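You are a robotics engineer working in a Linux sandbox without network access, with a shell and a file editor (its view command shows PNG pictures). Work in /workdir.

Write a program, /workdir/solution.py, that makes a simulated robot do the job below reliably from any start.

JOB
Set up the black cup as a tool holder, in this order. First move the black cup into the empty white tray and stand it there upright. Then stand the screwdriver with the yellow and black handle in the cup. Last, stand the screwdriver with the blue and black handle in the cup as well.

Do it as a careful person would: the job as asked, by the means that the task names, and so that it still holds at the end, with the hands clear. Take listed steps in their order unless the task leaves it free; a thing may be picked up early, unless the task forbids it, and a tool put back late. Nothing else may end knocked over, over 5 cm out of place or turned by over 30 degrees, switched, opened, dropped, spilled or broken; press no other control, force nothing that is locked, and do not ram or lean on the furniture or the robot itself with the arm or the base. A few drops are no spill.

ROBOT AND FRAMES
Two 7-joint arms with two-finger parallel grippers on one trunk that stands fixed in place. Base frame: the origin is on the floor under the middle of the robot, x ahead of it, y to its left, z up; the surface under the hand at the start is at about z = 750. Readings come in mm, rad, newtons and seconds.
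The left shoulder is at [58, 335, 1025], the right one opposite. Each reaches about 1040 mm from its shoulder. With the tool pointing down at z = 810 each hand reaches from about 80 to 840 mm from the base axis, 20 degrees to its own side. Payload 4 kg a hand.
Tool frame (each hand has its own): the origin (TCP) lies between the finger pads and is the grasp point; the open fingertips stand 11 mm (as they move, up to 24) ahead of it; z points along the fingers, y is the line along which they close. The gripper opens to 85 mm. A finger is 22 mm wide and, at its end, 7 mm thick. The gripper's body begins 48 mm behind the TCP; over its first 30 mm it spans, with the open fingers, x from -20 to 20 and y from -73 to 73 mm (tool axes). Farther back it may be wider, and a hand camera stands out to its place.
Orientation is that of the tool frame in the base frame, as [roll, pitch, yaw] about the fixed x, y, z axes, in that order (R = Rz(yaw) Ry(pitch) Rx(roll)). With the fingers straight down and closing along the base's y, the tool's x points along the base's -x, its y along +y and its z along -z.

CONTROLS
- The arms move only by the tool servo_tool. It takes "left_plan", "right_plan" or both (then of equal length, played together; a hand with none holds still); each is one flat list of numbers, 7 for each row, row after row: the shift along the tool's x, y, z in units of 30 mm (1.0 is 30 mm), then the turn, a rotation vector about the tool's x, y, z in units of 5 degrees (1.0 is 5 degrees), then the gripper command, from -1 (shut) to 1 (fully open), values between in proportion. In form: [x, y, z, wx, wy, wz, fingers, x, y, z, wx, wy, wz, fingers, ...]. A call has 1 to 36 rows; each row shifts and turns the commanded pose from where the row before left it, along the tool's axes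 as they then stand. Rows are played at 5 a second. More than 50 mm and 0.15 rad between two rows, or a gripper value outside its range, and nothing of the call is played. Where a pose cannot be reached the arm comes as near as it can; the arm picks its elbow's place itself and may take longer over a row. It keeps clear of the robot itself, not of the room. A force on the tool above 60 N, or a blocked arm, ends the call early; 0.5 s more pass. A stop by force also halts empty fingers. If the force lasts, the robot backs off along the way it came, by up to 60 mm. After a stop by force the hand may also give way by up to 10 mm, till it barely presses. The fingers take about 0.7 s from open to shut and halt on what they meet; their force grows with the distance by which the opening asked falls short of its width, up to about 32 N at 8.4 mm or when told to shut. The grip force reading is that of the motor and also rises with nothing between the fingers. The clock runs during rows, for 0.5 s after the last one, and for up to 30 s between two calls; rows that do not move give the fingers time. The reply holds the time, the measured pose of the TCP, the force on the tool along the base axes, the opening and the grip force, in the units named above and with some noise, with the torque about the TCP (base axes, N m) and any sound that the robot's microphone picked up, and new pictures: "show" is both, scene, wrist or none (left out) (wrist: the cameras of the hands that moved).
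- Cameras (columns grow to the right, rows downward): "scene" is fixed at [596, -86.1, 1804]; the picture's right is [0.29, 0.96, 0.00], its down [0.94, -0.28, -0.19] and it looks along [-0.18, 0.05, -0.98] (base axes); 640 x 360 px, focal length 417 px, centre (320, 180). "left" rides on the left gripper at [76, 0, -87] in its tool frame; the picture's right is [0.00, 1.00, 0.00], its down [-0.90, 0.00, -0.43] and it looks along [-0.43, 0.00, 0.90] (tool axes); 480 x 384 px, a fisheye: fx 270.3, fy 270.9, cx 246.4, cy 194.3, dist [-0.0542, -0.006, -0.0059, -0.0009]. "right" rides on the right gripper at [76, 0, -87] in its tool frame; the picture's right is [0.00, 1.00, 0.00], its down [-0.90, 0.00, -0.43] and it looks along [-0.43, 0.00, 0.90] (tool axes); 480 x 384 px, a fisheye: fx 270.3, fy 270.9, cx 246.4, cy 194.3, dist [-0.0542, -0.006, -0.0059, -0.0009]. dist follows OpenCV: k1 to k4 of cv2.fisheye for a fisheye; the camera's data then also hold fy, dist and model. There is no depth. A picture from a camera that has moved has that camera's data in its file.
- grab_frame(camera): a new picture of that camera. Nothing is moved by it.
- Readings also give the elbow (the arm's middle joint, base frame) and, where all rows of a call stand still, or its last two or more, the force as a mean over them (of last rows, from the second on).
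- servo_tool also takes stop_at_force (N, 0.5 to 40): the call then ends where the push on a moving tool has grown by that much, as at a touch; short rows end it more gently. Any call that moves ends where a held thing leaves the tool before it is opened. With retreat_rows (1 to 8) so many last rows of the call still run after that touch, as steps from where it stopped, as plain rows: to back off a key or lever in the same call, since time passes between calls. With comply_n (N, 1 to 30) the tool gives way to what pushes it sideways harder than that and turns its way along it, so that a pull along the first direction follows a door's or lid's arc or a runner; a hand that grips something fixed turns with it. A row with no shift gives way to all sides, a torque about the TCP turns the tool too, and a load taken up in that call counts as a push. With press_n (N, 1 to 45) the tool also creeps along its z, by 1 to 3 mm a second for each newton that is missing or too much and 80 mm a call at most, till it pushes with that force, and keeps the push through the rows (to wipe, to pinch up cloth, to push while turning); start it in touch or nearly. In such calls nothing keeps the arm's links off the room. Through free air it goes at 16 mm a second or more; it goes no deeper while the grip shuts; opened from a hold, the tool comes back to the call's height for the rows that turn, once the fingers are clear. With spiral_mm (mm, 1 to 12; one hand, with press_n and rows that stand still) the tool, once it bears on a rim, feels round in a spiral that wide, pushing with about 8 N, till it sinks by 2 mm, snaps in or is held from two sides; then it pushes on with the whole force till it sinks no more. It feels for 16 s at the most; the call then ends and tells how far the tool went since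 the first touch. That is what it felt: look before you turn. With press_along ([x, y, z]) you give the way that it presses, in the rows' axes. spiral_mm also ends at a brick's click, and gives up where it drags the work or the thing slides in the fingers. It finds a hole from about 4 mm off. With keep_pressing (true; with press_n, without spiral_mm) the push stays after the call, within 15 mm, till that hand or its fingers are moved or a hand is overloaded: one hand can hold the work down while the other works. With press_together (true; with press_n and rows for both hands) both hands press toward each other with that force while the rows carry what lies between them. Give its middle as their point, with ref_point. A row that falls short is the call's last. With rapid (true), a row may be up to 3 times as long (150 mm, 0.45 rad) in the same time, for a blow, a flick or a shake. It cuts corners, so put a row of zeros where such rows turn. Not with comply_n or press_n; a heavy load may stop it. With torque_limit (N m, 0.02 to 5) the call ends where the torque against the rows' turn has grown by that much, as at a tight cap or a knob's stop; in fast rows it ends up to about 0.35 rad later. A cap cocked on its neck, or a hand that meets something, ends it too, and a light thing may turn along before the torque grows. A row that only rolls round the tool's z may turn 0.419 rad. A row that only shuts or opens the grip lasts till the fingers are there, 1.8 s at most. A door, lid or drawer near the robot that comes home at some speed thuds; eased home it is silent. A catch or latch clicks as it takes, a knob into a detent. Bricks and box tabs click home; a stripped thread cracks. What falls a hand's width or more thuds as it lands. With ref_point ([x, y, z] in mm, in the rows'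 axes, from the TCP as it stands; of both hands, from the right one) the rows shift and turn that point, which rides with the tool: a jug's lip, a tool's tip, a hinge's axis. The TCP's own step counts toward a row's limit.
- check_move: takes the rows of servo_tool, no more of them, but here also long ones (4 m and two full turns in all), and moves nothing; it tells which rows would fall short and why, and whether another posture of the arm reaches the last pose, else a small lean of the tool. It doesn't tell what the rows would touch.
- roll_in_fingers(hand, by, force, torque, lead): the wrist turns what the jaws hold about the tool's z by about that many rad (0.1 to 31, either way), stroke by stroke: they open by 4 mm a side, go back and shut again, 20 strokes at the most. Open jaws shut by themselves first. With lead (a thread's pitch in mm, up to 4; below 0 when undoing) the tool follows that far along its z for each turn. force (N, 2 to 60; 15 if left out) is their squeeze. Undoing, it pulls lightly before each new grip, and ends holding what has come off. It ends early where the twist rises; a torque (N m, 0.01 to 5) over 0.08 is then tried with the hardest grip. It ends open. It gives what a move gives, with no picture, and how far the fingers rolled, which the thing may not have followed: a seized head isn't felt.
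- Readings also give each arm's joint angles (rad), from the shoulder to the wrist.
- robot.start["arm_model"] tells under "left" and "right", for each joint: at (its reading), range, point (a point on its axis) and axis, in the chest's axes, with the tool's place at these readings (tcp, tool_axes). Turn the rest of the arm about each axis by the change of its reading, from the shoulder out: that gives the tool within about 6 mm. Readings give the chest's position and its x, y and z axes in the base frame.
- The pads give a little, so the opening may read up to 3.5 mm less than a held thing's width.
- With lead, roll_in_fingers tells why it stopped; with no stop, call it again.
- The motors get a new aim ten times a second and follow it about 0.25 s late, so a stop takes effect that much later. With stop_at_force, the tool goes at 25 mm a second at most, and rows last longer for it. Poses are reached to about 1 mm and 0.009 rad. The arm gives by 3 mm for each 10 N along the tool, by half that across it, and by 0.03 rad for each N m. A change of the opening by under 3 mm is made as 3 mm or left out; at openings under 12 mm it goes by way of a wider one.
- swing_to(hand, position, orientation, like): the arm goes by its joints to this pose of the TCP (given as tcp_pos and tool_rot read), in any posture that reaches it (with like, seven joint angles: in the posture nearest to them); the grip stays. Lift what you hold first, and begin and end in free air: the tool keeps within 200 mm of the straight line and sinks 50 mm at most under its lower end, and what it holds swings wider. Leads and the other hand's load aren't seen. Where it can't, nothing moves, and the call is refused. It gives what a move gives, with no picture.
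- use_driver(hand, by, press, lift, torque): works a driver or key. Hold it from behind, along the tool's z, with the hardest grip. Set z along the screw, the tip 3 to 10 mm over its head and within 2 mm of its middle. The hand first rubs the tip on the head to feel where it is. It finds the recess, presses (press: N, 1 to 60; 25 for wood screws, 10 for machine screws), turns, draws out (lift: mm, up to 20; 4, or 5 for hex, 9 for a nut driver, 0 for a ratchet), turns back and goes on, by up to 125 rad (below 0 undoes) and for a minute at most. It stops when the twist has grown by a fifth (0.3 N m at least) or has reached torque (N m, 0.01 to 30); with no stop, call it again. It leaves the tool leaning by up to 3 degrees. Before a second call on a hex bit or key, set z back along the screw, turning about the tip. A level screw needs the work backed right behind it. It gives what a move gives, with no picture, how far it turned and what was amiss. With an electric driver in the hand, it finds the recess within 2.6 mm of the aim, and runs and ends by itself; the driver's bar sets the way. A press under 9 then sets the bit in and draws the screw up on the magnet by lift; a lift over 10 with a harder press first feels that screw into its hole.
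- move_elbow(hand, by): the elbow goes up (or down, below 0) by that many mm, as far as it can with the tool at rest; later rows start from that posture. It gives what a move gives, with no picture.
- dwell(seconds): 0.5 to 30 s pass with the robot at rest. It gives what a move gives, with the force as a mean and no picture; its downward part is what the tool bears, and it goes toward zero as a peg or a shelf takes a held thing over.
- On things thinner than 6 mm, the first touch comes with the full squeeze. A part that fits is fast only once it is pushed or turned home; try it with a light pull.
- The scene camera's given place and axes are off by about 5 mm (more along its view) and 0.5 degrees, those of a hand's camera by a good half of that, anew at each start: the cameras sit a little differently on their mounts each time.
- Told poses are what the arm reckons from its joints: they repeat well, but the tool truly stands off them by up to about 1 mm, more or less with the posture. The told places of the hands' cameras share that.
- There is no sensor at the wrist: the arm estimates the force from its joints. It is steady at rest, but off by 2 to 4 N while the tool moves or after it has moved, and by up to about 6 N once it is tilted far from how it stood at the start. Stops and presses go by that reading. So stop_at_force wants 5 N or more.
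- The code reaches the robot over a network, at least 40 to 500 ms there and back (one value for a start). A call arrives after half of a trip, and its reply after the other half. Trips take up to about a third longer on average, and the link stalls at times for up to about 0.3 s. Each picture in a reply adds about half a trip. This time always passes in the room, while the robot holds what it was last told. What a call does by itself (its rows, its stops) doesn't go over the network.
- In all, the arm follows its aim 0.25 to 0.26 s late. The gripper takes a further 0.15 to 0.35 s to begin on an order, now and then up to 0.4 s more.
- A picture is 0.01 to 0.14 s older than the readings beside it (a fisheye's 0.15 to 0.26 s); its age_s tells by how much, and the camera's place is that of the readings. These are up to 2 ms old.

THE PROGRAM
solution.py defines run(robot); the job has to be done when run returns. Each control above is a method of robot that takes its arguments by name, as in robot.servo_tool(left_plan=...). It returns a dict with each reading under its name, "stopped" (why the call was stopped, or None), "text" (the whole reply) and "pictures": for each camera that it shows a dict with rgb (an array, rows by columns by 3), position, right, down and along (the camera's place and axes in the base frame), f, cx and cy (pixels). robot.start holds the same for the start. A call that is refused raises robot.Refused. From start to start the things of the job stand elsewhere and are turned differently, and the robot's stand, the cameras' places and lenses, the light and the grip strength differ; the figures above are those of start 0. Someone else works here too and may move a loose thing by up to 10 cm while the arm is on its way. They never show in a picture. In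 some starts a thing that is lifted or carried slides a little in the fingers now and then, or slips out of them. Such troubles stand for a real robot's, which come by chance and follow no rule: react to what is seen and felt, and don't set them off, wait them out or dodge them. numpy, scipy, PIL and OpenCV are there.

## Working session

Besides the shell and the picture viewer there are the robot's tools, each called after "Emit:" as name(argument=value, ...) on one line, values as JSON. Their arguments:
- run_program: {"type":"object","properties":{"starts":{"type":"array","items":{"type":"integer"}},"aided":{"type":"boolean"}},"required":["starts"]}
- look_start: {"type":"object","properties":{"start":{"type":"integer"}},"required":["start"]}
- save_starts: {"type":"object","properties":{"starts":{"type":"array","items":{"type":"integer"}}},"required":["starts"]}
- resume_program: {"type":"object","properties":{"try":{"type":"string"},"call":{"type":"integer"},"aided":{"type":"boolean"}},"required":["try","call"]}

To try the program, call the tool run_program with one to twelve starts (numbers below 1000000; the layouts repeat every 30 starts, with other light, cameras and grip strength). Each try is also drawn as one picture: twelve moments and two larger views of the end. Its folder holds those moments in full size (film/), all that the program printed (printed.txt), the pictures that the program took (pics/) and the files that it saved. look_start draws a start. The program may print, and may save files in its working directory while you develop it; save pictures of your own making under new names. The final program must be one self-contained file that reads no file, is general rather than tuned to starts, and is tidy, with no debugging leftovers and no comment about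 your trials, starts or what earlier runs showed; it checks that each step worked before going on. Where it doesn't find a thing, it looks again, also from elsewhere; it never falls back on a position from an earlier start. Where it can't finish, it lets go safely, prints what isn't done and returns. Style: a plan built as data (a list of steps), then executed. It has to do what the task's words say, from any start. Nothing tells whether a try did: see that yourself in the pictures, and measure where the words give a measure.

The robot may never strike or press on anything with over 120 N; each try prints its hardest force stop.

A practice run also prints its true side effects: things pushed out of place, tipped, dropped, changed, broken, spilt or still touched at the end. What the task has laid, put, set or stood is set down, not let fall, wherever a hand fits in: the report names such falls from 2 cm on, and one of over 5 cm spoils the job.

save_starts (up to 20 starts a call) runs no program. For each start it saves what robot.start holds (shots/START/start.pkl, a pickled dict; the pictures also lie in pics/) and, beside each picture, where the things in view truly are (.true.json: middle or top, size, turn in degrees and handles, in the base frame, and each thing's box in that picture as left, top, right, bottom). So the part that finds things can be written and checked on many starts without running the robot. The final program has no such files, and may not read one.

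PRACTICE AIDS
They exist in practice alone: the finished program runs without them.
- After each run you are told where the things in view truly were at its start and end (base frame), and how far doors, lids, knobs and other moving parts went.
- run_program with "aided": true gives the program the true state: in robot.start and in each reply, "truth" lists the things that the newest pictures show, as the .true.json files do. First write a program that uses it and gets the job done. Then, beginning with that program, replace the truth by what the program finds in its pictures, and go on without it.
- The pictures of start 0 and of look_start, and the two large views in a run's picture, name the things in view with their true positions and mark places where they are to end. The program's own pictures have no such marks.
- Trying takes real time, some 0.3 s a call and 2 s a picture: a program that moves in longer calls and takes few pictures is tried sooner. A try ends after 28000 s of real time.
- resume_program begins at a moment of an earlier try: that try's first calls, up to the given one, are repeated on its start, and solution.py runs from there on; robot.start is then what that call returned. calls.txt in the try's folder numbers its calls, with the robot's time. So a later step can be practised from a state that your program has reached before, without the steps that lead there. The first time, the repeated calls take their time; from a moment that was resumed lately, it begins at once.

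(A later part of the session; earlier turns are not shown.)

```bash
cd /workdir; cat shots/2/pics/*.true.json; echo; cat > tr.py <<'E'
import pickle,json
for i in range(40):
    t={}
    for c in ['scene','left','right']:
        for th in json.load(open(f'shots/{i}/pics/000_{c}.true.json'))['things']:
            if th['name'] not in t or 'size' in th: t[th['name']]=th
    s=pickle.load(open(f'shots/{i}/start.pkl','rb'))
    print(i,s['left_tcp_pos'],s['right_tcp_pos'],s['chest position'],s['pictures']['scene']['position'],s['pictures']['scene']['f'])
    for n,th in sorted(t.items()): print('    ',n,th.get('centre'),th.get('size'),th.get('yaw'),th.get('handles',''), '' if 'size' in th else th)
E
python3 tr.py
```

```text
{"time_s": 0.0, "things": [{"name": "cup", "centre": [769.0, -21.0, 813.0], "size": [130.0, 130.0, 125.0], "yaw": -39.0, "tilt": 0, "foot_top_z": [750.0, 875.0], "box": [135, 250, 181, 324]}, {"name": "parts tray", "centre": [411.0, 0.0, 765.0], "size": [160.0, 220.0, 30.0], "yaw": -90.0, "tilt": 0, "foot_top_z": [750.0, 780.0], "box": [85, 59, 189, 180]}, {"name": "cross screwdriver", "centre": [429.0, 316.0, 765.0], "size": [204.0, 34.0, 31.0], "yaw": 122.0, "tilt": 0, "foot_top_z": [750.0, 781.0], "handles": [[459.0, 268.0, 765.0]], "box": [257, 98, 357, 165]}, {"name": "flat screwdriver", "centre": [439.0, -196.0, 765.0], "size": [214.0, 34.0, 31.0], "yaw": -40.0, "tilt": 0, "foot_top_z": [750.0, 781.0], "handles": [[393.0, -157.0, 765.0]], "box": [53, 99, 89, 178]}, {"name": "tester hood", "centre": [673.0, -265.0, 837.0], "handles": [[643.0, -265.0, 890.0]], "moves": "turns", "axis": [0.0, 1.0, 0.0], "pivot": [728.0, -265.0, 791.0], "now": -0.0, "shut_open": [0.0, 92.0], "box": [20, 218, 100, 278]}, {"name": "power board", "centre": [626.0, 182.0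, 781.0], "size": [50.0, 150.0, 55.0], "yaw": -90.0, "tilt": 0, "foot_top_z": [754.0, 809.0], "box": [220, 189, 248, 253]}, {"name": "power board", "centre": [626.0, 255.0, 781.0], "size": [50.0, 150.0, 55.0], "yaw": -92.0, "tilt": 0, "foot_top_z": [754.0, 809.0], "box": [257, 189, 289, 254]}]}{"time_s": 0.0, "things": [{"name": "cup", "centre": [769.0, -21.0, 813.0], "size": [130.0, 130.0, 125.0], "yaw": -39.0, "tilt": 0, "foot_top_z": [750.0, 875.0], "box": [268, 256, 344, 340]}, {"name": "parts tray", "centre": [411.0, 0.0, 765.0], "size": [160.0, 220.0, 30.0], "yaw": -90.0, "tilt": 0, "foot_top_z": [750.0, 780.0], "box": [271, 34, 393, 176]}, {"name": "cross screwdriver", "centre": [429.0, 316.0, 765.0], "size": [204.0, 34.0, 31.0], "yaw": 122.0, "tilt": 0, "foot_top_z": [750.0, 781.0], "handles": [[459.0, 268.0, 765.0]], "box": [420, 100, 486, 168]}, {"name": "flat screwdriver", "centre": [439.0, -196.0, 765.0], "size": [214.0, 34.0, 31.0], "yaw": -40.0, "tilt": 0, "foot_top_z": [750.0, 781.0], "handles": [[393.0, -157.0, 765.0]], "box": [165, 66, 253, 170]}, {"name": "tester hood", "centre": [673.0, -265.0, 837.0], "handles": [[643.0, -265.0, 890.0]], "moves": "turns", "axis": [0.0, 1.0, 0.0], "pivot": [728.0, -265.0, 791.0], "now": -0.0, "shut_open": [0.0, 92.0], "box": [106, 229, 228, 302]}, {"name": "power board", "centre": [626.0, 182.0, 781.0], "size": [50.0, 150.0, 55.0], "yaw": -90.0, "tilt": 0, "foot_top_z": [754.0, 809.0], "box": [376, 186, 423, 253]}, {"name": "power board", "centre": [626.0, 255.0, 781.0], "size": [50.0, 150.0, 55.0], "yaw": -92.0, "tilt": 0, "foot_top_z": [754.0, 809.0], "box": [402, 186, 447, 251]}]}{"time_s": 0.0, "things": [{"name": "cup", "centre": [769.0, -21.0, 813.0], "size": [130.0, 130.0, 125.0], "yaw": -39.0, "tilt": 0, "foot_top_z":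 [750.0, 875.0], "box": [242, 268, 295, 323]}, {"name": "parts tray", "centre": [411.0, 0.0, 765.0], "size": [160.0, 220.0, 30.0], "yaw": -90.0, "tilt": 0, "foot_top_z": [750.0, 780.0], "box": [269, 136, 333, 213]}, {"name": "cross screwdriver", "centre": [429.0, 316.0, 765.0], "size": [204.0, 34.0, 31.0], "yaw": 122.0, "tilt": 0, "foot_top_z": [750.0, 781.0], "handles": [[459.0, 268.0, 765.0]], "box": [374, 182, 435, 211]}, {"name": "flat screwdriver", "centre": [439.0, -196.0, 765.0], "size": [214.0, 34.0, 31.0], "yaw": -40.0, "tilt": 0, "foot_top_z": [750.0, 781.0], "handles": [[393.0, -157.0, 765.0]], "box": [209, 149, 266, 198]}, {"name": "tester hood", "centre": [673.0, -265.0, 837.0], "handles": [[643.0, -265.0, 890.0]], "moves": "turns", "axis": [0.0, 1.0, 0.0], "pivot": [728.0, -265.0, 791.0], "now": -0.0, "shut_open": [0.0, 92.0], "box": [143, 220, 231, 271]}, {"name": "power board", "centre": [626.0, 182.0, 781.0], "size": [50.0, 150.0, 55.0], "yaw": -90.0, "tilt": 0, "foot_top_z": [754.0, 809.0], "box": [342, 225, 366, 282]}, {"name": "power board", "centre": [626.0, 255.0, 781.0], "size": [50.0, 150.0, 55.0], "yaw": -92.0, "tilt": 0, "foot_top_z": [754.0, 809.0], "box": [367, 228, 393, 286]}]}
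0 [419.8, 188.0, 1105.8] [353.9, -127.3, 1165.9] [0.2, 0.1, 1024.7] [ 596.   -86.1 1804. ] 416.9
     cross screwdriver [506.0, 297.0, 765.0] [204.0, 34.0, 31.0] -37.0 [[461.0, 331.0, 765.0]] 
     cup [669.0, -11.0, 813.0] [130.0, 130.0, 125.0] -175.0  
     flat screwdriver [491.0, -217.0, 765.0] [214.0, 34.0, 31.0] 7.0 [[431.0, -225.0, 765.0]] 
     parts tray [435.0, 6.0, 765.0] [160.0, 220.0, 30.0] 73.0  
1 [349.7, 139.2, 1194.6] [432.9, -154.3, 1142.2] [0.0, 0.1, 1024.8] [ 886.8 -277.8 1839.8] 294.5
     cross screwdriver [622.0, 240.0, 765.0] [204.0, 34.0, 31.0] -90.0 [[622.0, 296.0, 765.0]] 
     cup [991.0, -98.0, 813.0] [130.0, 130.0, 125.0] 165.0  
     flat screwdriver [482.0, -211.0, 765.0] [214.0, 34.0, 31.0] 60.0 [[452.0, -263.0, 765.0]] 
     parts tray [489.0, 140.0, 765.0] [160.0, 220.0, 30.0] -10.0  
     tester hood [723.0, -265.0, 837.0] None None [[693.0, -265.0, 890.0]] {'name': 'tester hood', 'centre': [723.0, -265.0, 837.0], 'handles': [[693.0, -265.0, 890.0]], 'moves': 'turns', 'axis': [0.0, 1.0, 0.0], 'pivot': [778.0, -265.0, 791.0], 'now': -0.0, 'shut_open': [0.0, 92.0], 'box': [263, 216, 330, 276]}
2 [411.0, 206.2, 1158.3] [441.5, -128.0, 1094.0] [-0.1, -0.1, 1025.0] [ 760.6  106.6 1822.7] 365.0
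     cross screwdriver [429.0, 316.0, 765.0] [204.0, 34.0, 31.0] 122.0 [[459.0, 268.0, 765.0]] 
     cup [769.0, -21.0, 813.0] [130.0, 130.0, 125.0] -39.0  
     flat screwdriver [439.0, -196.0, 765.0] [214.0, 34.0, 31.0] -40.0 [[393.0, -157.0, 765.0]] 
     parts tray [411.0, 0.0, 765.0] [160.0, 220.0, 30.0] -90.0  
     power board [626.0, 255.0, 781.0] [50.0, 150.0, 55.0] -92.0  
     tester hood [673.0, -265.0, 837.0] None None [[643.0, -265.0, 890.0]] {'name': 'tester hood', 'centre': [673.0, -265.0, 837.0], 'handles': [[643.0, -265.0, 890.0]], 'moves': 'turns', 'axis': [0.0, 1.0, 0.0], 'pivot': [728.0, -265.0, 791.0], 'now': -0.0, 'shut_open': [0.0, 92.0], 'box': [143, 220, 231, 271]}
3 [337.9, 165.0, 1186.3] [354.4, -126.4, 1153.6] [0.3, 0.1, 1024.9] [ 972.5  -40.6 1855.4] 330.7
     cross screwdriver [510.0, 310.0, 765.0] [204.0, 34.0, 31.0] 124.0 [[541.0, 263.0, 765.0]] 
     cup [941.0, -18.0, 813.0] [130.0, 130.0, 125.0] 159.0  
     flat screwdriver [581.0, -336.0, 765.0] [214.0, 34.0, 31.0] 0.0 [[521.0, -337.0, 765.0]] 
     parts tray [523.0, -28.0, 765.0] [160.0, 220.0, 30.0] -77.0  
4 [359.4, 109.4, 1184.1] [403.4, -220.0, 1137.3] [-0.1, 0.1, 1024.8] [ 869.8   74.4 1943.6] 349.2
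     cross screwdriver [434.0, 352.0, 765.0] [204.0, 34.0, 31.0] -99.0 [[443.0, 408.0, 765.0]] 
     cup [896.0, -132.0, 813.0] [130.0, 130.0, 125.0] 39.0  
     flat screwdriver [471.0, -368.0, 765.0] [214.0, 34.0, 31.0] 24.0 [[416.0, -392.0, 765.0]] 
     parts tray [482.0, -144.0, 765.0] [160.0, 220.0, 30.0] -148.0  
     tester hood [723.0, -265.0, 837.0] None None [[693.0, -265.0, 890.0]] {'name': 'tester hood', 'centre': [723.0, -265.0, 837.0], 'handles': [[693.0, -265.0, 890.0]], 'moves': 'turns', 'axis': [0.0, 1.0, 0.0], 'pivot': [778.0, -265.0, 791.0], 'now': -0.0, 'shut_open': [0.0, 92.0], 'box': [178, 214, 251, 253]}
5 [442.6, 123.8, 1104.3] [420.2, -186.9, 1143.4] [-0.1, 0.0, 1024.7] [ 856.2   83.5 1865.5] 490.1
     cross screwdriver [546.0, 330.0, 765.0] [204.0, 34.0, 31.0] 82.0 [[538.0, 274.0, 765.0]] 
     cup [737.0, -115.0, 813.0] [130.0, 130.0, 125.0] 124.0  
     flat screwdriver [554.0, -350.0, 765.0] [214.0, 34.0, 31.0] -127.0 [[590.0, -302.0, 765.0]] 
     parts tray [492.0, -88.0, 765.0] [160.0, 220.0, 30.0] -177.0  
     plug-in relay [734.0, 194.0, 771.0] [16.0, 21.0, 19.0] -92.0  
     power board [716.0, 205.0, 781.0] [50.0, 150.0, 55.0] -92.0  
6 [420.6, 186.1, 1118.9] [415.8, -196.4, 1145.8] [-0.2, -0.0, 1024.8] [ 927.3 -255.3 1899.3] 305.2
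     cross screwdriver [527.0, 434.0, 765.0] [204.0, 34.0, 31.0] 42.0 [[485.0, 396.0, 765.0]] 
     cup [991.0, -70.0, 813.0] [130.0, 130.0, 125.0] 97.0  
     flat screwdriver [576.0, -348.0, 765.0] [214.0, 34.0, 31.0] 24.0 [[521.0, -373.0, 765.0]] 
     parts tray [616.0, 3.0, 765.0] [160.0, 220.0, 30.0] 1.0  
7 [430.5, 160.4, 1139.3] [414.4, -199.0, 1138.0] [0.2, 0.0, 1024.9] [ 960.6   14.  1902.9] 372.9
     cross screwdriver [676.0, 328.0, 765.0] [204.0, 34.0, 31.0] -69.0 [[655.0, 380.0, 765.0]] 
     cup [977.0, 74.0, 813.0] [130.0, 130.0, 125.0] -31.0  
     flat screwdriver [578.0, -321.0, 765.0] [214.0, 34.0, 31.0] 80.0 [[567.0, -380.0, 765.0]] 
     parts tray [618.0, 40.0, 765.0] [160.0, 220.0, 30.0] 86.0  
8 [408.5, 212.1, 1087.2] [350.8, -136.3, 1193.6] [0.1, 0.1, 1024.8] [ 523.2 -194.3 1839. ] 359.5
     cross screwdriver [549.0, 267.0, 765.0] [204.0, 34.0, 31.0] -116.0 [[573.0, 318.0, 765.0]] 
     cup [918.0, -22.0, 813.0] [130.0, 130.0, 125.0] -82.0  
     flat screwdriver [571.0, -266.0, 765.0] [214.0, 34.0, 31.0] -133.0 [[612.0, -222.0, 765.0]] 
     parts tray [503.0, 15.0, 765.0] [160.0, 220.0, 30.0] 20.0  
9 [446.4, 110.9, 1106.7] [460.0, -290.1, 1098.2] [-0.1, -0.1, 1024.7] [ 660.4 -285.6 1995.8] 293.4
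     cross screwdriver [435.0, 299.0, 765.0] [204.0, 34.0, 31.0] 66.0 [[412.0, 247.0, 765.0]] 
     cup [938.0, -23.0, 813.0] [130.0, 130.0, 125.0] -88.0  
     flat screwdriver [476.0, -486.0, 765.0] [214.0, 34.0, 31.0] -98.0 [[484.0, -426.0, 765.0]] 
     parts tray [514.0, -70.0, 765.0] [160.0, 220.0, 30.0] 72.0  
     test button [705.0, -410.0, 794.0] None None [[705.0, -410.0, 798.0]] {'name': 'test button', 'centre': [705.0, -410.0, 794.0], 'handles': [[705.0, -410.0, 798.0]], 'moves': 'slides', 'axis': [0.0, 0.0, -1.0], 'now': -0.0, 'shut_open': [0.0, 3.0]}
     tester hood [723.0, -265.0, 837.0] None None [[693.0, -265.0, 890.0]] {'name': 'tester hood', 'centre': [723.0, -265.0, 837.0], 'handles': [[693.0, -265.0, 890.0]], 'moves': 'turns', 'axis': [0.0, 1.0, 0.0], 'pivot': [778.0, -265.0, 791.0], 'now': -0.0, 'shut_open': [0.0, 92.0], 'box': [323, 213, 353, 270]}
10 [394.4, 236.5, 1130.0] [423.8, -178.9, 1142.3] [-0.1, -0.2, 1024.9] [ 604.5  341.4 1881.7] 424.5
     cross screwdriver [474.0, 311.0, 765.0] [204.0, 34.0, 31.0] -93.0 [[477.0, 367.0, 765.0]] 
     cup [991.0, 29.0, 813.0] [130.0, 130.0, 125.0] 57.0  
     flat screwdriver [626.0, -184.0, 765.0] [214.0, 34.0, 31.0] -138.0 [[671.0, -144.0, 765.0]] 
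     parts tray [600.0, 2.0, 765.0] [160.0, 220.0, 30.0] -90.0  
11 [347.4, 143.9, 1184.9] [471.0, -270.9, 1086.6] [0.2, -0.1, 1024.9] [ 703.3  -87.1 1882.1] 295.2
     cross screwdriver [547.0, 262.0, 765.0] [204.0, 34.0, 31.0] 103.0 [[560.0, 207.0, 765.0]] 
     cup [904.0, -15.0, 813.0] [130.0, 130.0, 125.0] 18.0  
     flat screwdriver [521.0, -297.0, 765.0] [214.0, 34.0, 31.0] 100.0 [[531.0, -356.0, 765.0]] 
     parts tray [598.0, -43.0, 765.0] [160.0, 220.0, 30.0] -75.0  
     test button [705.0, -460.0, 794.0] None None [[705.0, -460.0, 798.0]] {'name': 'test button', 'centre': [705.0, -460.0, 794.0], 'handles': [[705.0, -460.0, 798.0]], 'moves': 'slides', 'axis': [0.0, 0.0, -1.0], 'now': -0.0, 'shut_open': [0.0, 3.0], 'box': [210, 231, 217, 237]}
     tester hood [723.0, -315.0, 837.0] None None [[693.0, -315.0, 890.0]] {'name': 'tester hood', 'centre': [723.0, -315.0, 837.0], 'handles': [[693.0, -315.0, 890.0]], 'moves': 'turns', 'axis': [0.0, 1.0, 0.0], 'pivot': [778.0, -315.0, 791.0], 'now': -0.0, 'shut_open': [0.0, 92.0], 'box': [219, 224, 281, 255]}
12 [426.2, 173.5, 1122.2] [412.5, -203.2, 1127.3] [0.1, -0.2, 1024.7] [ 715.6 -411.2 1855.6] 328.8
     cross screwdriver [473.0, 273.0, 765.0] [204.0, 34.0, 31.0] -136.0 [[514.0, 312.0, 765.0]] 
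     cup [824.0, -16.0, 813.0] [130.0, 130.0, 125.0] -126.0  
     flat screwdriver [610.0, -373.0, 765.0] [214.0, 34.0, 31.0] 83.0 [[603.0, -433.0, 765.0]] 
     parts tray [527.0, -94.0, 765.0] [160.0, 220.0, 30.0] 107.0  
     tester hood [723.0, -215.0, 837.0] None None [[693.0, -215.0, 890.0]] {'name': 'tester hood', 'centre': [723.0, -215.0, 837.0], 'handles': [[693.0, -215.0, 890.0]], 'moves': 'turns', 'axis': [0.0, 1.0, 0.0], 'pivot': [778.0, -215.0, 791.0], 'now': -0.0, 'shut_open': [0.0, 92.0], 'box': [320, 213, 376, 289]}
13 [360.9, 105.7, 1150.1] [460.9, -287.3, 1100.1] [-0.1, -0.1, 1024.9] [ 793.8 -136.2 1936.4] 368.8
     cross screwdriver [582.0, 266.0, 765.0] [204.0, 34.0, 31.0] 93.0 [[585.0, 209.0, 765.0]] 
     cup [906.0, -81.0, 813.0] [130.0, 130.0, 125.0] 173.0  
     flat screwdriver [483.0, -504.0, 765.0] [214.0, 34.0, 31.0] 45.0 [[440.0, -547.0, 765.0]] 
     parts tray [481.0, -143.0, 765.0] [160.0, 220.0, 30.0] -163.0  
     test button [705.0, -410.0, 794.0] None None [[705.0, -410.0, 798.0]] {'name': 'test button', 'centre': [705.0, -410.0, 794.0], 'handles': [[705.0, -410.0, 798.0]], 'moves': 'slides', 'axis': [0.0, 0.0, -1.0], 'now': -0.0, 'shut_open': [0.0, 3.0], 'box': [230, 222, 237, 229]}
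     tester hood [723.0, -265.0, 837.0] None None [[693.0, -265.0, 890.0]] {'name': 'tester hood', 'centre': [723.0, -265.0, 837.0], 'handles': [[693.0, -265.0, 890.0]], 'moves': 'turns', 'axis': [0.0, 1.0, 0.0], 'pivot': [778.0, -265.0, 791.0], 'now': -0.0, 'shut_open': [0.0, 92.0], 'box': [242, 213, 313, 249]}
14 [443.3, 121.4, 1066.0] [389.7, -243.6, 1129.3] [-0.0, -0.3, 1024.7] [ 757.5 -475.9 1872.3] 359.3
     cross screwdriver [560.0, 123.0, 765.0] [204.0, 34.0, 31.0] 28.0 [[510.0, 96.0, 765.0]] 
     cup [948.0, -84.0, 813.0] [130.0, 130.0, 125.0] 11.0  
     flat screwdriver [567.0, -467.0, 765.0] [214.0, 34.0, 31.0] -40.0 [[521.0, -429.0, 765.0]] 
     parts tray [526.0, -151.0, 765.0] [160.0, 220.0, 30.0] -129.0  
15 [358.2, 115.5, 1176.5] [412.4, -203.2, 1106.3] [-0.1, -0.1, 1024.8] [ 918.4   47.9 2211.1] 433.0
     cross screwdriver [354.0, 324.0, 765.0] [204.0, 34.0, 31.0] 74.0 [[339.0, 270.0, 765.0]] 
     cup [857.0, -94.0, 813.0] [130.0, 130.0, 125.0] 179.0  
     flat screwdriver [340.0, -228.0, 765.0] [214.0, 34.0, 31.0] 70.0 [[319.0, -285.0, 765.0]] 
     parts tray [317.0, 31.0, 765.0] [160.0, 220.0, 30.0] -34.0  
     test button [555.0, -360.0, 794.0] None None [[555.0, -360.0, 798.0]] {'name': 'test button', 'centre': [555.0, -360.0, 794.0], 'handles': [[555.0, -360.0, 798.0]], 'moves': 'slides', 'axis': [0.0, 0.0, -1.0], 'now': -0.0, 'shut_open': [0.0, 3.0], 'box': [197, 204, 204, 211]}
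     tester hood [573.0, -215.0, 837.0] None None [[543.0, -215.0, 890.0]] {'name': 'tester hood', 'centre': [573.0, -215.0, 837.0], 'handles': [[543.0, -215.0, 890.0]], 'moves': 'turns', 'axis': [0.0, 1.0, 0.0], 'pivot': [628.0, -215.0, 791.0], 'now': -0.0, 'shut_open': [0.0, 92.0], 'box': [207, 193, 274, 229]}
16 [447.3, 108.2, 1116.8] [405.0, -217.3, 1133.7] [-0.0, 0.1, 1024.8] [1015.4 -173.  1926.2] 379.5
     cross screwdriver [602.0, 241.0, 765.0] [204.0, 34.0, 31.0] 169.0 [[657.0, 230.0, 765.0]] 
     cup [980.0, -74.0, 813.0] [130.0, 130.0, 125.0] 135.0  
     flat screwdriver [599.0, -471.0, 765.0] [214.0, 34.0, 31.0] 68.0 [[576.0, -527.0, 765.0]] 
     parts tray [595.0, -50.0, 765.0] [160.0, 220.0, 30.0] -90.0  
     tester hood [723.0, -315.0, 837.0] None None [[693.0, -315.0, 890.0]] {'name': 'tester hood', 'centre': [723.0, -315.0, 837.0], 'handles': [[693.0, -315.0, 890.0]], 'moves': 'turns', 'axis': [0.0, 1.0, 0.0], 'pivot': [778.0, -315.0, 791.0], 'now': -0.0, 'shut_open': [0.0, 92.0], 'box': [226, 185, 299, 230]}
17 [365.2, 90.5, 1170.8] [338.8, -164.0, 1191.6] [0.2, -0.0, 1024.7] [ 580.5   71.6 1965.3] 306.1
     cross screwdriver [541.0, 350.0, 765.0] [204.0, 34.0, 31.0] -142.0 [[586.0, 384.0, 765.0]] 
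     cup [923.0, -167.0, 813.0] [130.0, 130.0, 125.0] -65.0  
     flat screwdriver [517.0, -402.0, 765.0] [214.0, 34.0, 31.0] 141.0 [[564.0, -440.0, 765.0]] 
     parts tray [556.0, -64.0, 765.0] [160.0, 220.0, 30.0] -120.0  
18 [349.2, 140.3, 1158.1] [359.7, -111.1, 1153.0] [-0.1, 0.0, 1024.9] [ 950.   -30.  1896.7] 409.4
     cross screwdriver [519.0, 385.0, 765.0] [204.0, 34.0, 31.0] 54.0 [[486.0, 339.0, 765.0]] 
     cup [843.0, 34.0, 813.0] [130.0, 130.0, 125.0] -38.0  
     flat screwdriver [515.0, -370.0, 765.0] [214.0, 34.0, 31.0] 28.0 [[462.0, -399.0, 765.0]] 
     parts tray [643.0, 65.0, 765.0] [160.0, 220.0, 30.0] -177.0  
19 [342.0, 157.0, 1186.2] [347.6, -144.4, 1170.1] [0.1, -0.1, 1024.6] [ 856.2 -160.  1870.9] 350.9
     cross screwdriver [422.0, 294.0, 765.0] [204.0, 34.0, 31.0] -114.0 [[445.0, 346.0, 765.0]] 
     cup [833.0, 24.0, 813.0] [130.0, 130.0, 125.0] -165.0  
     flat screwdriver [399.0, -369.0, 765.0] [214.0, 34.0, 31.0] -31.0 [[347.0, -338.0, 765.0]] 
     parts tray [432.0, -100.0, 765.0] [160.0, 220.0, 30.0] -177.0  
20 [355.8, 122.7, 1190.7] [395.2, -235.3, 1121.6] [-0.0, -0.0, 1024.6] [ 783.8 -387.  1924.7] 338.6
     cross screwdriver [542.0, 406.0, 765.0] [204.0, 34.0, 31.0] -26.0 [[491.0, 431.0, 765.0]] 
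     cup [881.0, -96.0, 813.0] [130.0, 130.0, 125.0] -111.0  
     flat screwdriver [482.0, -490.0, 765.0] [214.0, 34.0, 31.0] 25.0 [[427.0, -516.0, 765.0]] 
     parts tray [532.0, -16.0, 765.0] [160.0, 220.0, 30.0] -88.0  
     tester hood [723.0, -265.0, 837.0] None None [[693.0, -265.0, 890.0]] {'name': 'tester hood', 'centre': [723.0, -265.0, 837.0], 'handles': [[693.0, -265.0, 890.0]], 'moves': 'turns', 'axis': [0.0, 1.0, 0.0], 'pivot': [778.0, -265.0, 791.0], 'now': -0.0, 'shut_open': [0.0, 92.0], 'box': [299, 244, 367, 313]}
21 [408.2, 210.6, 1094.4] [427.5, -167.2, 1120.4] [0.1, -0.1, 1025.0] [ 894.  -392.1 2122.5] 487.8
     cross screwdriver [557.0, 262.0, 765.0] [204.0, 34.0, 31.0] 145.0 [[603.0, 230.0, 765.0]] 
     cup [949.0, -42.0, 813.0] [130.0, 130.0, 125.0] -110.0  
     flat screwdriver [593.0, -232.0, 765.0] [214.0, 34.0, 31.0] 23.0 [[537.0, -255.0, 765.0]] 
     parts tray [651.0, 37.0, 765.0] [160.0, 220.0, 30.0] 95.0  
22 [371.9, 51.7, 1189.7] [365.2, -279.6, 1155.6] [0.0, 0.1, 1024.9] [ 942.9 -195.9 1902.2] 325.0
     cross screwdriver [425.0, 305.0, 765.0] [204.0, 34.0, 31.0] 111.0 [[445.0, 252.0, 765.0]] 
     cup [886.0, -234.0, 813.0] [130.0, 130.0, 125.0] 58.0  
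     flat screwdriver [502.0, -437.0, 765.0] [214.0, 34.0, 31.0] 15.0 [[444.0, -452.0, 765.0]] 
     parts tray [433.0, -81.0, 765.0] [160.0, 220.0, 30.0] 89.0  
     tester hood [673.0, -315.0, 837.0] None None [[643.0, -315.0, 890.0]] {'name': 'tester hood', 'centre': [673.0, -315.0, 837.0], 'handles': [[643.0, -315.0, 890.0]], 'moves': 'turns', 'axis': [0.0, 1.0, 0.0], 'pivot': [728.0, -315.0, 791.0], 'now': -0.0, 'shut_open': [0.0, 92.0], 'box': [241, 206, 306, 248]}
23 [360.3, 108.3, 1185.7] [416.4, -194.9, 1139.5] [-0.1, -0.1, 1025.0] [ 776.2   50.9 2298.7] 494.5
     cross screwdriver [417.0, 335.0, 765.0] [204.0, 34.0, 31.0] -54.0 [[384.0, 380.0, 765.0]] 
     cup [711.0, 35.0, 813.0] [130.0, 130.0, 125.0] -154.0  
     flat screwdriver [435.0, -463.0, 765.0] [214.0, 34.0, 31.0] -104.0 [[449.0, -405.0, 765.0]] 
     parts tray [406.0, 0.0, 765.0] [160.0, 220.0, 30.0] -90.0  
     tester hood [673.0, -265.0, 837.0] None None [[643.0, -265.0, 890.0]] {'name': 'tester hood', 'centre': [673.0, -265.0, 837.0], 'handles': [[643.0, -265.0, 890.0]], 'moves': 'turns', 'axis': [0.0, 1.0, 0.0], 'pivot': [728.0, -265.0, 791.0], 'now': -0.0, 'shut_open': [0.0, 92.0], 'box': [187, 218, 266, 270]}
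24 [379.4, 260.1, 1131.5] [436.1, -146.2, 1122.8] [-0.1, 0.0, 1024.8] [ 801.7 -328.2 1866.9] 377.4
     cross screwdriver [494.0, 353.0, 765.0] [204.0, 34.0, 31.0] -7.0 [[438.0, 359.0, 765.0]] 
     cup [984.0, 84.0, 813.0] [130.0, 130.0, 125.0] -134.0  
     flat screwdriver [581.0, -265.0, 765.0] [214.0, 34.0, 31.0] -156.0 [[636.0, -241.0, 765.0]] 
     parts tray [559.0, 156.0, 765.0] [160.0, 220.0, 30.0] -59.0  
     tester hood [773.0, -215.0, 837.0] None None [[743.0, -215.0, 890.0]] {'name': 'tester hood', 'centre': [773.0, -215.0, 837.0], 'handles': [[743.0, -215.0, 890.0]], 'moves': 'turns', 'axis': [0.0, 1.0, 0.0], 'pivot': [828.0, -215.0, 791.0], 'now': -0.0, 'shut_open': [0.0, 92.0], 'box': [296, 252, 363, 342]}
25 [434.1, 151.9, 1093.2] [337.5, -166.3, 1176.7] [0.0, 0.1, 1024.8] [ 694.7   73.7 1923.5] 417.7
     cross screwdriver [598.0, 359.0, 765.0] [204.0, 34.0, 31.0] -88.0 [[596.0, 415.0, 765.0]] 
     cup [830.0, -9.0, 813.0] [130.0, 130.0, 125.0] 85.0  
     flat screwdriver [565.0, -401.0, 765.0] [214.0, 34.0, 31.0] 172.0 [[625.0, -410.0, 765.0]] 
     parts tray [527.0, -64.0, 765.0] [160.0, 220.0, 30.0] 78.0  
     power board [735.0, 205.0, 781.0] [50.0, 150.0, 55.0] -92.0  
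26 [365.3, 90.7, 1169.3] [459.0, -291.2, 1097.6] [-0.1, -0.1, 1024.7] [ 684.8 -205.6 1899.6] 384.0
     cross screwdriver [503.0, 94.0, 765.0] [204.0, 34.0, 31.0] 166.0 [[558.0, 81.0, 765.0]] 
     cup [840.0, -42.0, 813.0] [130.0, 130.0, 125.0] 113.0  
     flat screwdriver [484.0, -461.0, 765.0] [214.0, 34.0, 31.0] -124.0 [[517.0, -411.0, 765.0]] 
     parts tray [486.0, -176.0, 765.0] [160.0, 220.0, 30.0] -3.0  
     test button [705.0, -360.0, 794.0] None None [[705.0, -360.0, 798.0]] {'name': 'test button', 'centre': [705.0, -360.0, 794.0], 'handles': [[705.0, -360.0, 798.0]], 'moves': 'slides', 'axis': [0.0, 0.0, -1.0], 'now': -0.0, 'shut_open': [0.0, 3.0], 'box': [264, 243, 272, 251]}
     tester hood [723.0, -215.0, 837.0] None None [[693.0, -215.0, 890.0]] {'name': 'tester hood', 'centre': [723.0, -215.0, 837.0], 'handles': [[693.0, -215.0, 890.0]], 'moves': 'turns', 'axis': [0.0, 1.0, 0.0], 'pivot': [778.0, -215.0, 791.0], 'now': -0.0, 'shut_open': [0.0, 92.0], 'box': [280, 226, 359, 273]}
27 [444.9, 115.5, 1066.0] [329.0, -180.4, 1188.5] [-0.0, -0.1, 1024.7] [ 736.3 -371.  1869.1] 354.1
     board tray [729.0, 205.0, 761.0] [225.0, 180.0, 22.0] -90.0  
     cross screwdriver [457.0, 229.0, 765.0] [204.0, 34.0, 31.0] 121.0 [[486.0, 180.0, 765.0]] 
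     cup [824.0, -15.0, 813.0] [130.0, 130.0, 125.0] -176.0  
     flat screwdriver [532.0, -410.0, 765.0] [214.0, 34.0, 31.0] -100.0 [[542.0, -351.0, 765.0]] 
     parts tray [552.0, -47.0, 765.0] [160.0, 220.0, 30.0] -5.0  
     plug-in relay [747.0, 268.0, 771.0] [16.0, 21.0, 19.0] -89.0  
     power board [729.0, 278.0, 781.0] [50.0, 150.0, 55.0] -89.0  
28 [409.9, 208.2, 1161.1] [340.8, -161.7, 1194.8] [0.1, -0.1, 1024.9] [ 812.3  -14.3 1869.8] 406.2
     cross screwdriver [537.0, 400.0, 765.0] [204.0, 34.0, 31.0] -113.0 [[559.0, 452.0, 765.0]] 
     cup [766.0, -86.0, 813.0] [130.0, 130.0, 125.0] -29.0  
     flat screwdriver [455.0, -268.0, 765.0] [214.0, 34.0, 31.0] 106.0 [[472.0, -326.0, 765.0]] 
     parts tray [509.0, 79.0, 765.0] [160.0, 220.0, 30.0] 175.0  
29 [403.8, 220.2, 1090.3] [355.2, -123.3, 1158.9] [-0.3, 0.1, 1024.8] [ 666.7   36.  1939.2] 371.4
     cross screwdriver [500.0, 469.0, 765.0] [204.0, 34.0, 31.0] -160.0 [[553.0, 488.0, 765.0]] 
     cup [820.0, -89.0, 813.0] [130.0, 130.0, 125.0] 22.0  
     flat screwdriver [543.0, -283.0, 765.0] [214.0, 34.0, 31.0] 127.0 [[580.0, -331.0, 765.0]] 
     parts tray [438.0, 35.0, 765.0] [160.0, 220.0, 30.0] -22.0  
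30 [418.2, 191.5, 1105.8] [438.7, -137.9, 1121.6] [-0.0, -0.0, 1025.0] [ 714.8   33.5 1788.7] 417.4
     cross screwdriver [506.0, 297.0, 765.0] [204.0, 34.0, 31.0] -37.0 [[461.0, 331.0, 765.0]] 
     cup [669.0, -11.0, 813.0] [130.0, 130.0, 125.0] -175.0  
     flat screwdriver [491.0, -217.0, 765.0] [214.0, 34.0, 31.0] 7.0 [[431.0, -225.0, 765.0]] 
     parts tray [435.0, 6.0, 765.0] [160.0, 220.0, 30.0] 73.0  
     tester hood [673.0, -265.0, 837.0] None None [[643.0, -265.0, 890.0]] {'name': 'tester hood', 'centre': [673.0, -265.0, 837.0], 'handles': [[643.0, -265.0, 890.0]], 'moves': 'turns', 'axis': [0.0, 1.0, 0.0], 'pivot': [728.0, -265.0, 791.0], 'now': -0.0, 'shut_open': [0.0, 92.0], 'box': [127, 269, 231, 321]}
31 [422.4, 180.7, 1132.4] [422.2, -182.8, 1157.2] [-0.1, 0.1, 1025.0] [ 814.8 -148.8 1889.9] 302.6
     cross screwdriver [622.0, 240.0, 765.0] [204.0, 34.0, 31.0] -90.0 [[622.0, 296.0, 765.0]] 
     cup [991.0, -98.0, 813.0] [130.0, 130.0, 125.0] 165.0  
     flat screwdriver [482.0, -211.0, 765.0] [214.0, 34.0, 31.0] 60.0 [[452.0, -263.0, 765.0]] 
     parts tray [489.0, 140.0, 765.0] [160.0, 220.0, 30.0] -10.0  
     tester hood [723.0, -265.0, 837.0] None None [[693.0, -265.0, 890.0]] {'name': 'tester hood', 'centre': [723.0, -265.0, 837.0], 'handles': [[693.0, -265.0, 890.0]], 'moves': 'turns', 'axis': [0.0, 1.0, 0.0], 'pivot': [778.0, -265.0, 791.0], 'now': -0.0, 'shut_open': [0.0, 92.0], 'box': [242, 213, 309, 269]}
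32 [350.4, 137.3, 1175.4] [441.2, -127.1, 1138.7] [-0.1, 0.2, 1024.9] [ 797.8  186.8 1802.9] 398.4
     cross screwdriver [429.0, 316.0, 765.0] [204.0, 34.0, 31.0] 122.0 [[459.0, 268.0, 765.0]] 
     cup [769.0, -21.0, 813.0] [130.0, 130.0, 125.0] -39.0  
     flat screwdriver [439.0, -196.0, 765.0] [214.0, 34.0, 31.0] -40.0 [[393.0, -157.0, 765.0]] 
     parts tray [411.0, 0.0, 765.0] [160.0, 220.0, 30.0] -90.0  
     tester hood [673.0, -265.0, 837.0] None None [[643.0, -265.0, 890.0]] {'name': 'tester hood', 'centre': [673.0, -265.0, 837.0], 'handles': [[643.0, -265.0, 890.0]], 'moves': 'turns', 'axis': [0.0, 1.0, 0.0], 'pivot': [728.0, -265.0, 791.0], 'now': -0.0, 'shut_open': [0.0, 92.0], 'box': [123, 195, 219, 264]}
33 [432.7, 155.1, 1125.9] [412.4, -204.3, 1120.7] [-0.0, -0.2, 1024.9] [ 949.6   25.9 1866.1] 355.4
     cross screwdriver [510.0, 310.0, 765.0] [204.0, 34.0, 31.0] 124.0 [[541.0, 263.0, 765.0]] 
     cup [941.0, -18.0, 813.0] [130.0, 130.0, 125.0] 159.0  
     flat screwdriver [581.0, -336.0, 765.0] [214.0, 34.0, 31.0] 0.0 [[521.0, -337.0, 765.0]] 
     parts tray [523.0, -28.0, 765.0] [160.0, 220.0, 30.0] -77.0  
34 [434.3, 150.6, 1145.4] [383.1, -253.7, 1158.1] [-0.2, -0.2, 1024.7] [ 680.4  -78.  1977.6] 322.7
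     cross screwdriver [434.0, 352.0, 765.0] [204.0, 34.0, 31.0] -99.0 [[443.0, 408.0, 765.0]] 
     cup [896.0, -132.0, 813.0] [130.0, 130.0, 125.0] 39.0  
     flat screwdriver [471.0, -368.0, 765.0] [214.0, 34.0, 31.0] 24.0 [[416.0, -392.0, 765.0]] 
     parts tray [482.0, -144.0, 765.0] [160.0, 220.0, 30.0] -148.0  
35 [439.0, 136.6, 1093.9] [379.4, -259.9, 1165.2] [-0.0, -0.1, 1024.8] [ 702.   152.6 1897.8] 493.3
     board tray [716.0, 205.0, 761.0] [225.0, 180.0, 22.0] -90.0  
     cross screwdriver [546.0, 330.0, 765.0] [204.0, 34.0, 31.0] 82.0 [[538.0, 274.0, 765.0]] 
     cup [737.0, -115.0, 813.0] [130.0, 130.0, 125.0] 124.0  
     flat screwdriver [554.0, -350.0, 765.0] [214.0, 34.0, 31.0] -127.0 [[590.0, -302.0, 765.0]] 
     parts tray [492.0, -88.0, 765.0] [160.0, 220.0, 30.0] -177.0  
     plug-in relay [734.0, 194.0, 771.0] [16.0, 21.0, 19.0] -92.0  
     power board [716.0, 278.0, 781.0] [50.0, 150.0, 55.0] -89.0  
36 [410.9, 207.1, 1170.5] [426.7, -171.8, 1124.3] [-0.0, -0.0, 1025.0] [ 676.9  -29.4 1981.3] 231.6
     cross screwdriver [527.0, 434.0, 765.0] [204.0, 34.0, 31.0] 42.0 [[485.0, 396.0, 765.0]] 
     cup [991.0, -70.0, 813.0] [130.0, 130.0, 125.0] 97.0  
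     flat screwdriver [576.0, -348.0, 765.0] [214.0, 34.0, 31.0] 24.0 [[521.0, -373.0, 765.0]] 
     parts tray [616.0, 3.0, 765.0] [160.0, 220.0, 30.0] 1.0  
37 [342.9, 154.8, 1192.1] [436.6, -143.1, 1126.8] [-0.0, 0.1, 1024.9] [ 835.3 -125.7 1921.8] 332.1
     cross screwdriver [676.0, 328.0, 765.0] [204.0, 34.0, 31.0] -69.0 [[655.0, 380.0, 765.0]] 
     cup [977.0, 74.0, 813.0] [130.0, 130.0, 125.0] -31.0  
     flat screwdriver [578.0, -321.0, 765.0] [214.0, 34.0, 31.0] 80.0 [[567.0, -380.0, 765.0]] 
     parts tray [618.0, 40.0, 765.0] [160.0, 220.0, 30.0] 86.0  
     tester hood [773.0, -215.0, 837.0] None None [[743.0, -215.0, 890.0]] {'name': 'tester hood', 'centre': [773.0, -215.0, 837.0], 'handles': [[743.0, -215.0, 890.0]], 'moves': 'turns', 'axis': [0.0, 1.0, 0.0], 'pivot': [828.0, -215.0, 791.0], 'now': -0.0, 'shut_open': [0.0, 92.0], 'box': [251, 233, 321, 288]}
38 [405.9, 214.6, 1153.5] [345.7, -148.8, 1161.0] [0.1, 0.2, 1024.9] [ 884.3   43.3 1827. ] 345.7
     cross screwdriver [549.0, 267.0, 765.0] [204.0, 34.0, 31.0] -116.0 [[573.0, 318.0, 765.0]] 
     cup [918.0, -22.0, 813.0] [130.0, 130.0, 125.0] -82.0  
     flat screwdriver [571.0, -266.0, 765.0] [214.0, 34.0, 31.0] -133.0 [[612.0, -222.0, 765.0]] 
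     parts tray [503.0, 15.0, 765.0] [160.0, 220.0, 30.0] 20.0  
39 [347.2, 145.2, 1163.2] [393.5, -238.4, 1125.2] [-0.0, -0.2, 1024.9] [ 869.9  128.7 1950.7] 324.4
     cross screwdriver [435.0, 299.0, 765.0] [204.0, 34.0, 31.0] 66.0 [[412.0, 247.0, 765.0]] 
     cup [938.0, -23.0, 813.0] [130.0, 130.0, 125.0] -88.0  
     flat screwdriver [476.0, -486.0, 765.0] [214.0, 34.0, 31.0] -98.0 [[484.0, -426.0, 765.0]] 
     parts tray [514.0, -70.0, 765.0] [160.0, 220.0, 30.0] 72.0  
     tester hood [723.0, -265.0, 837.0] None None [[693.0, -265.0, 890.0]] {'name': 'tester hood', 'centre': [723.0, -265.0, 837.0], 'handles': [[693.0, -265.0, 890.0]], 'moves': 'turns', 'axis': [0.0, 1.0, 0.0], 'pivot': [778.0, -265.0, 791.0], 'now': -0.0, 'shut_open': [0.0, 92.0], 'box': [196, 202, 264, 250]}
```

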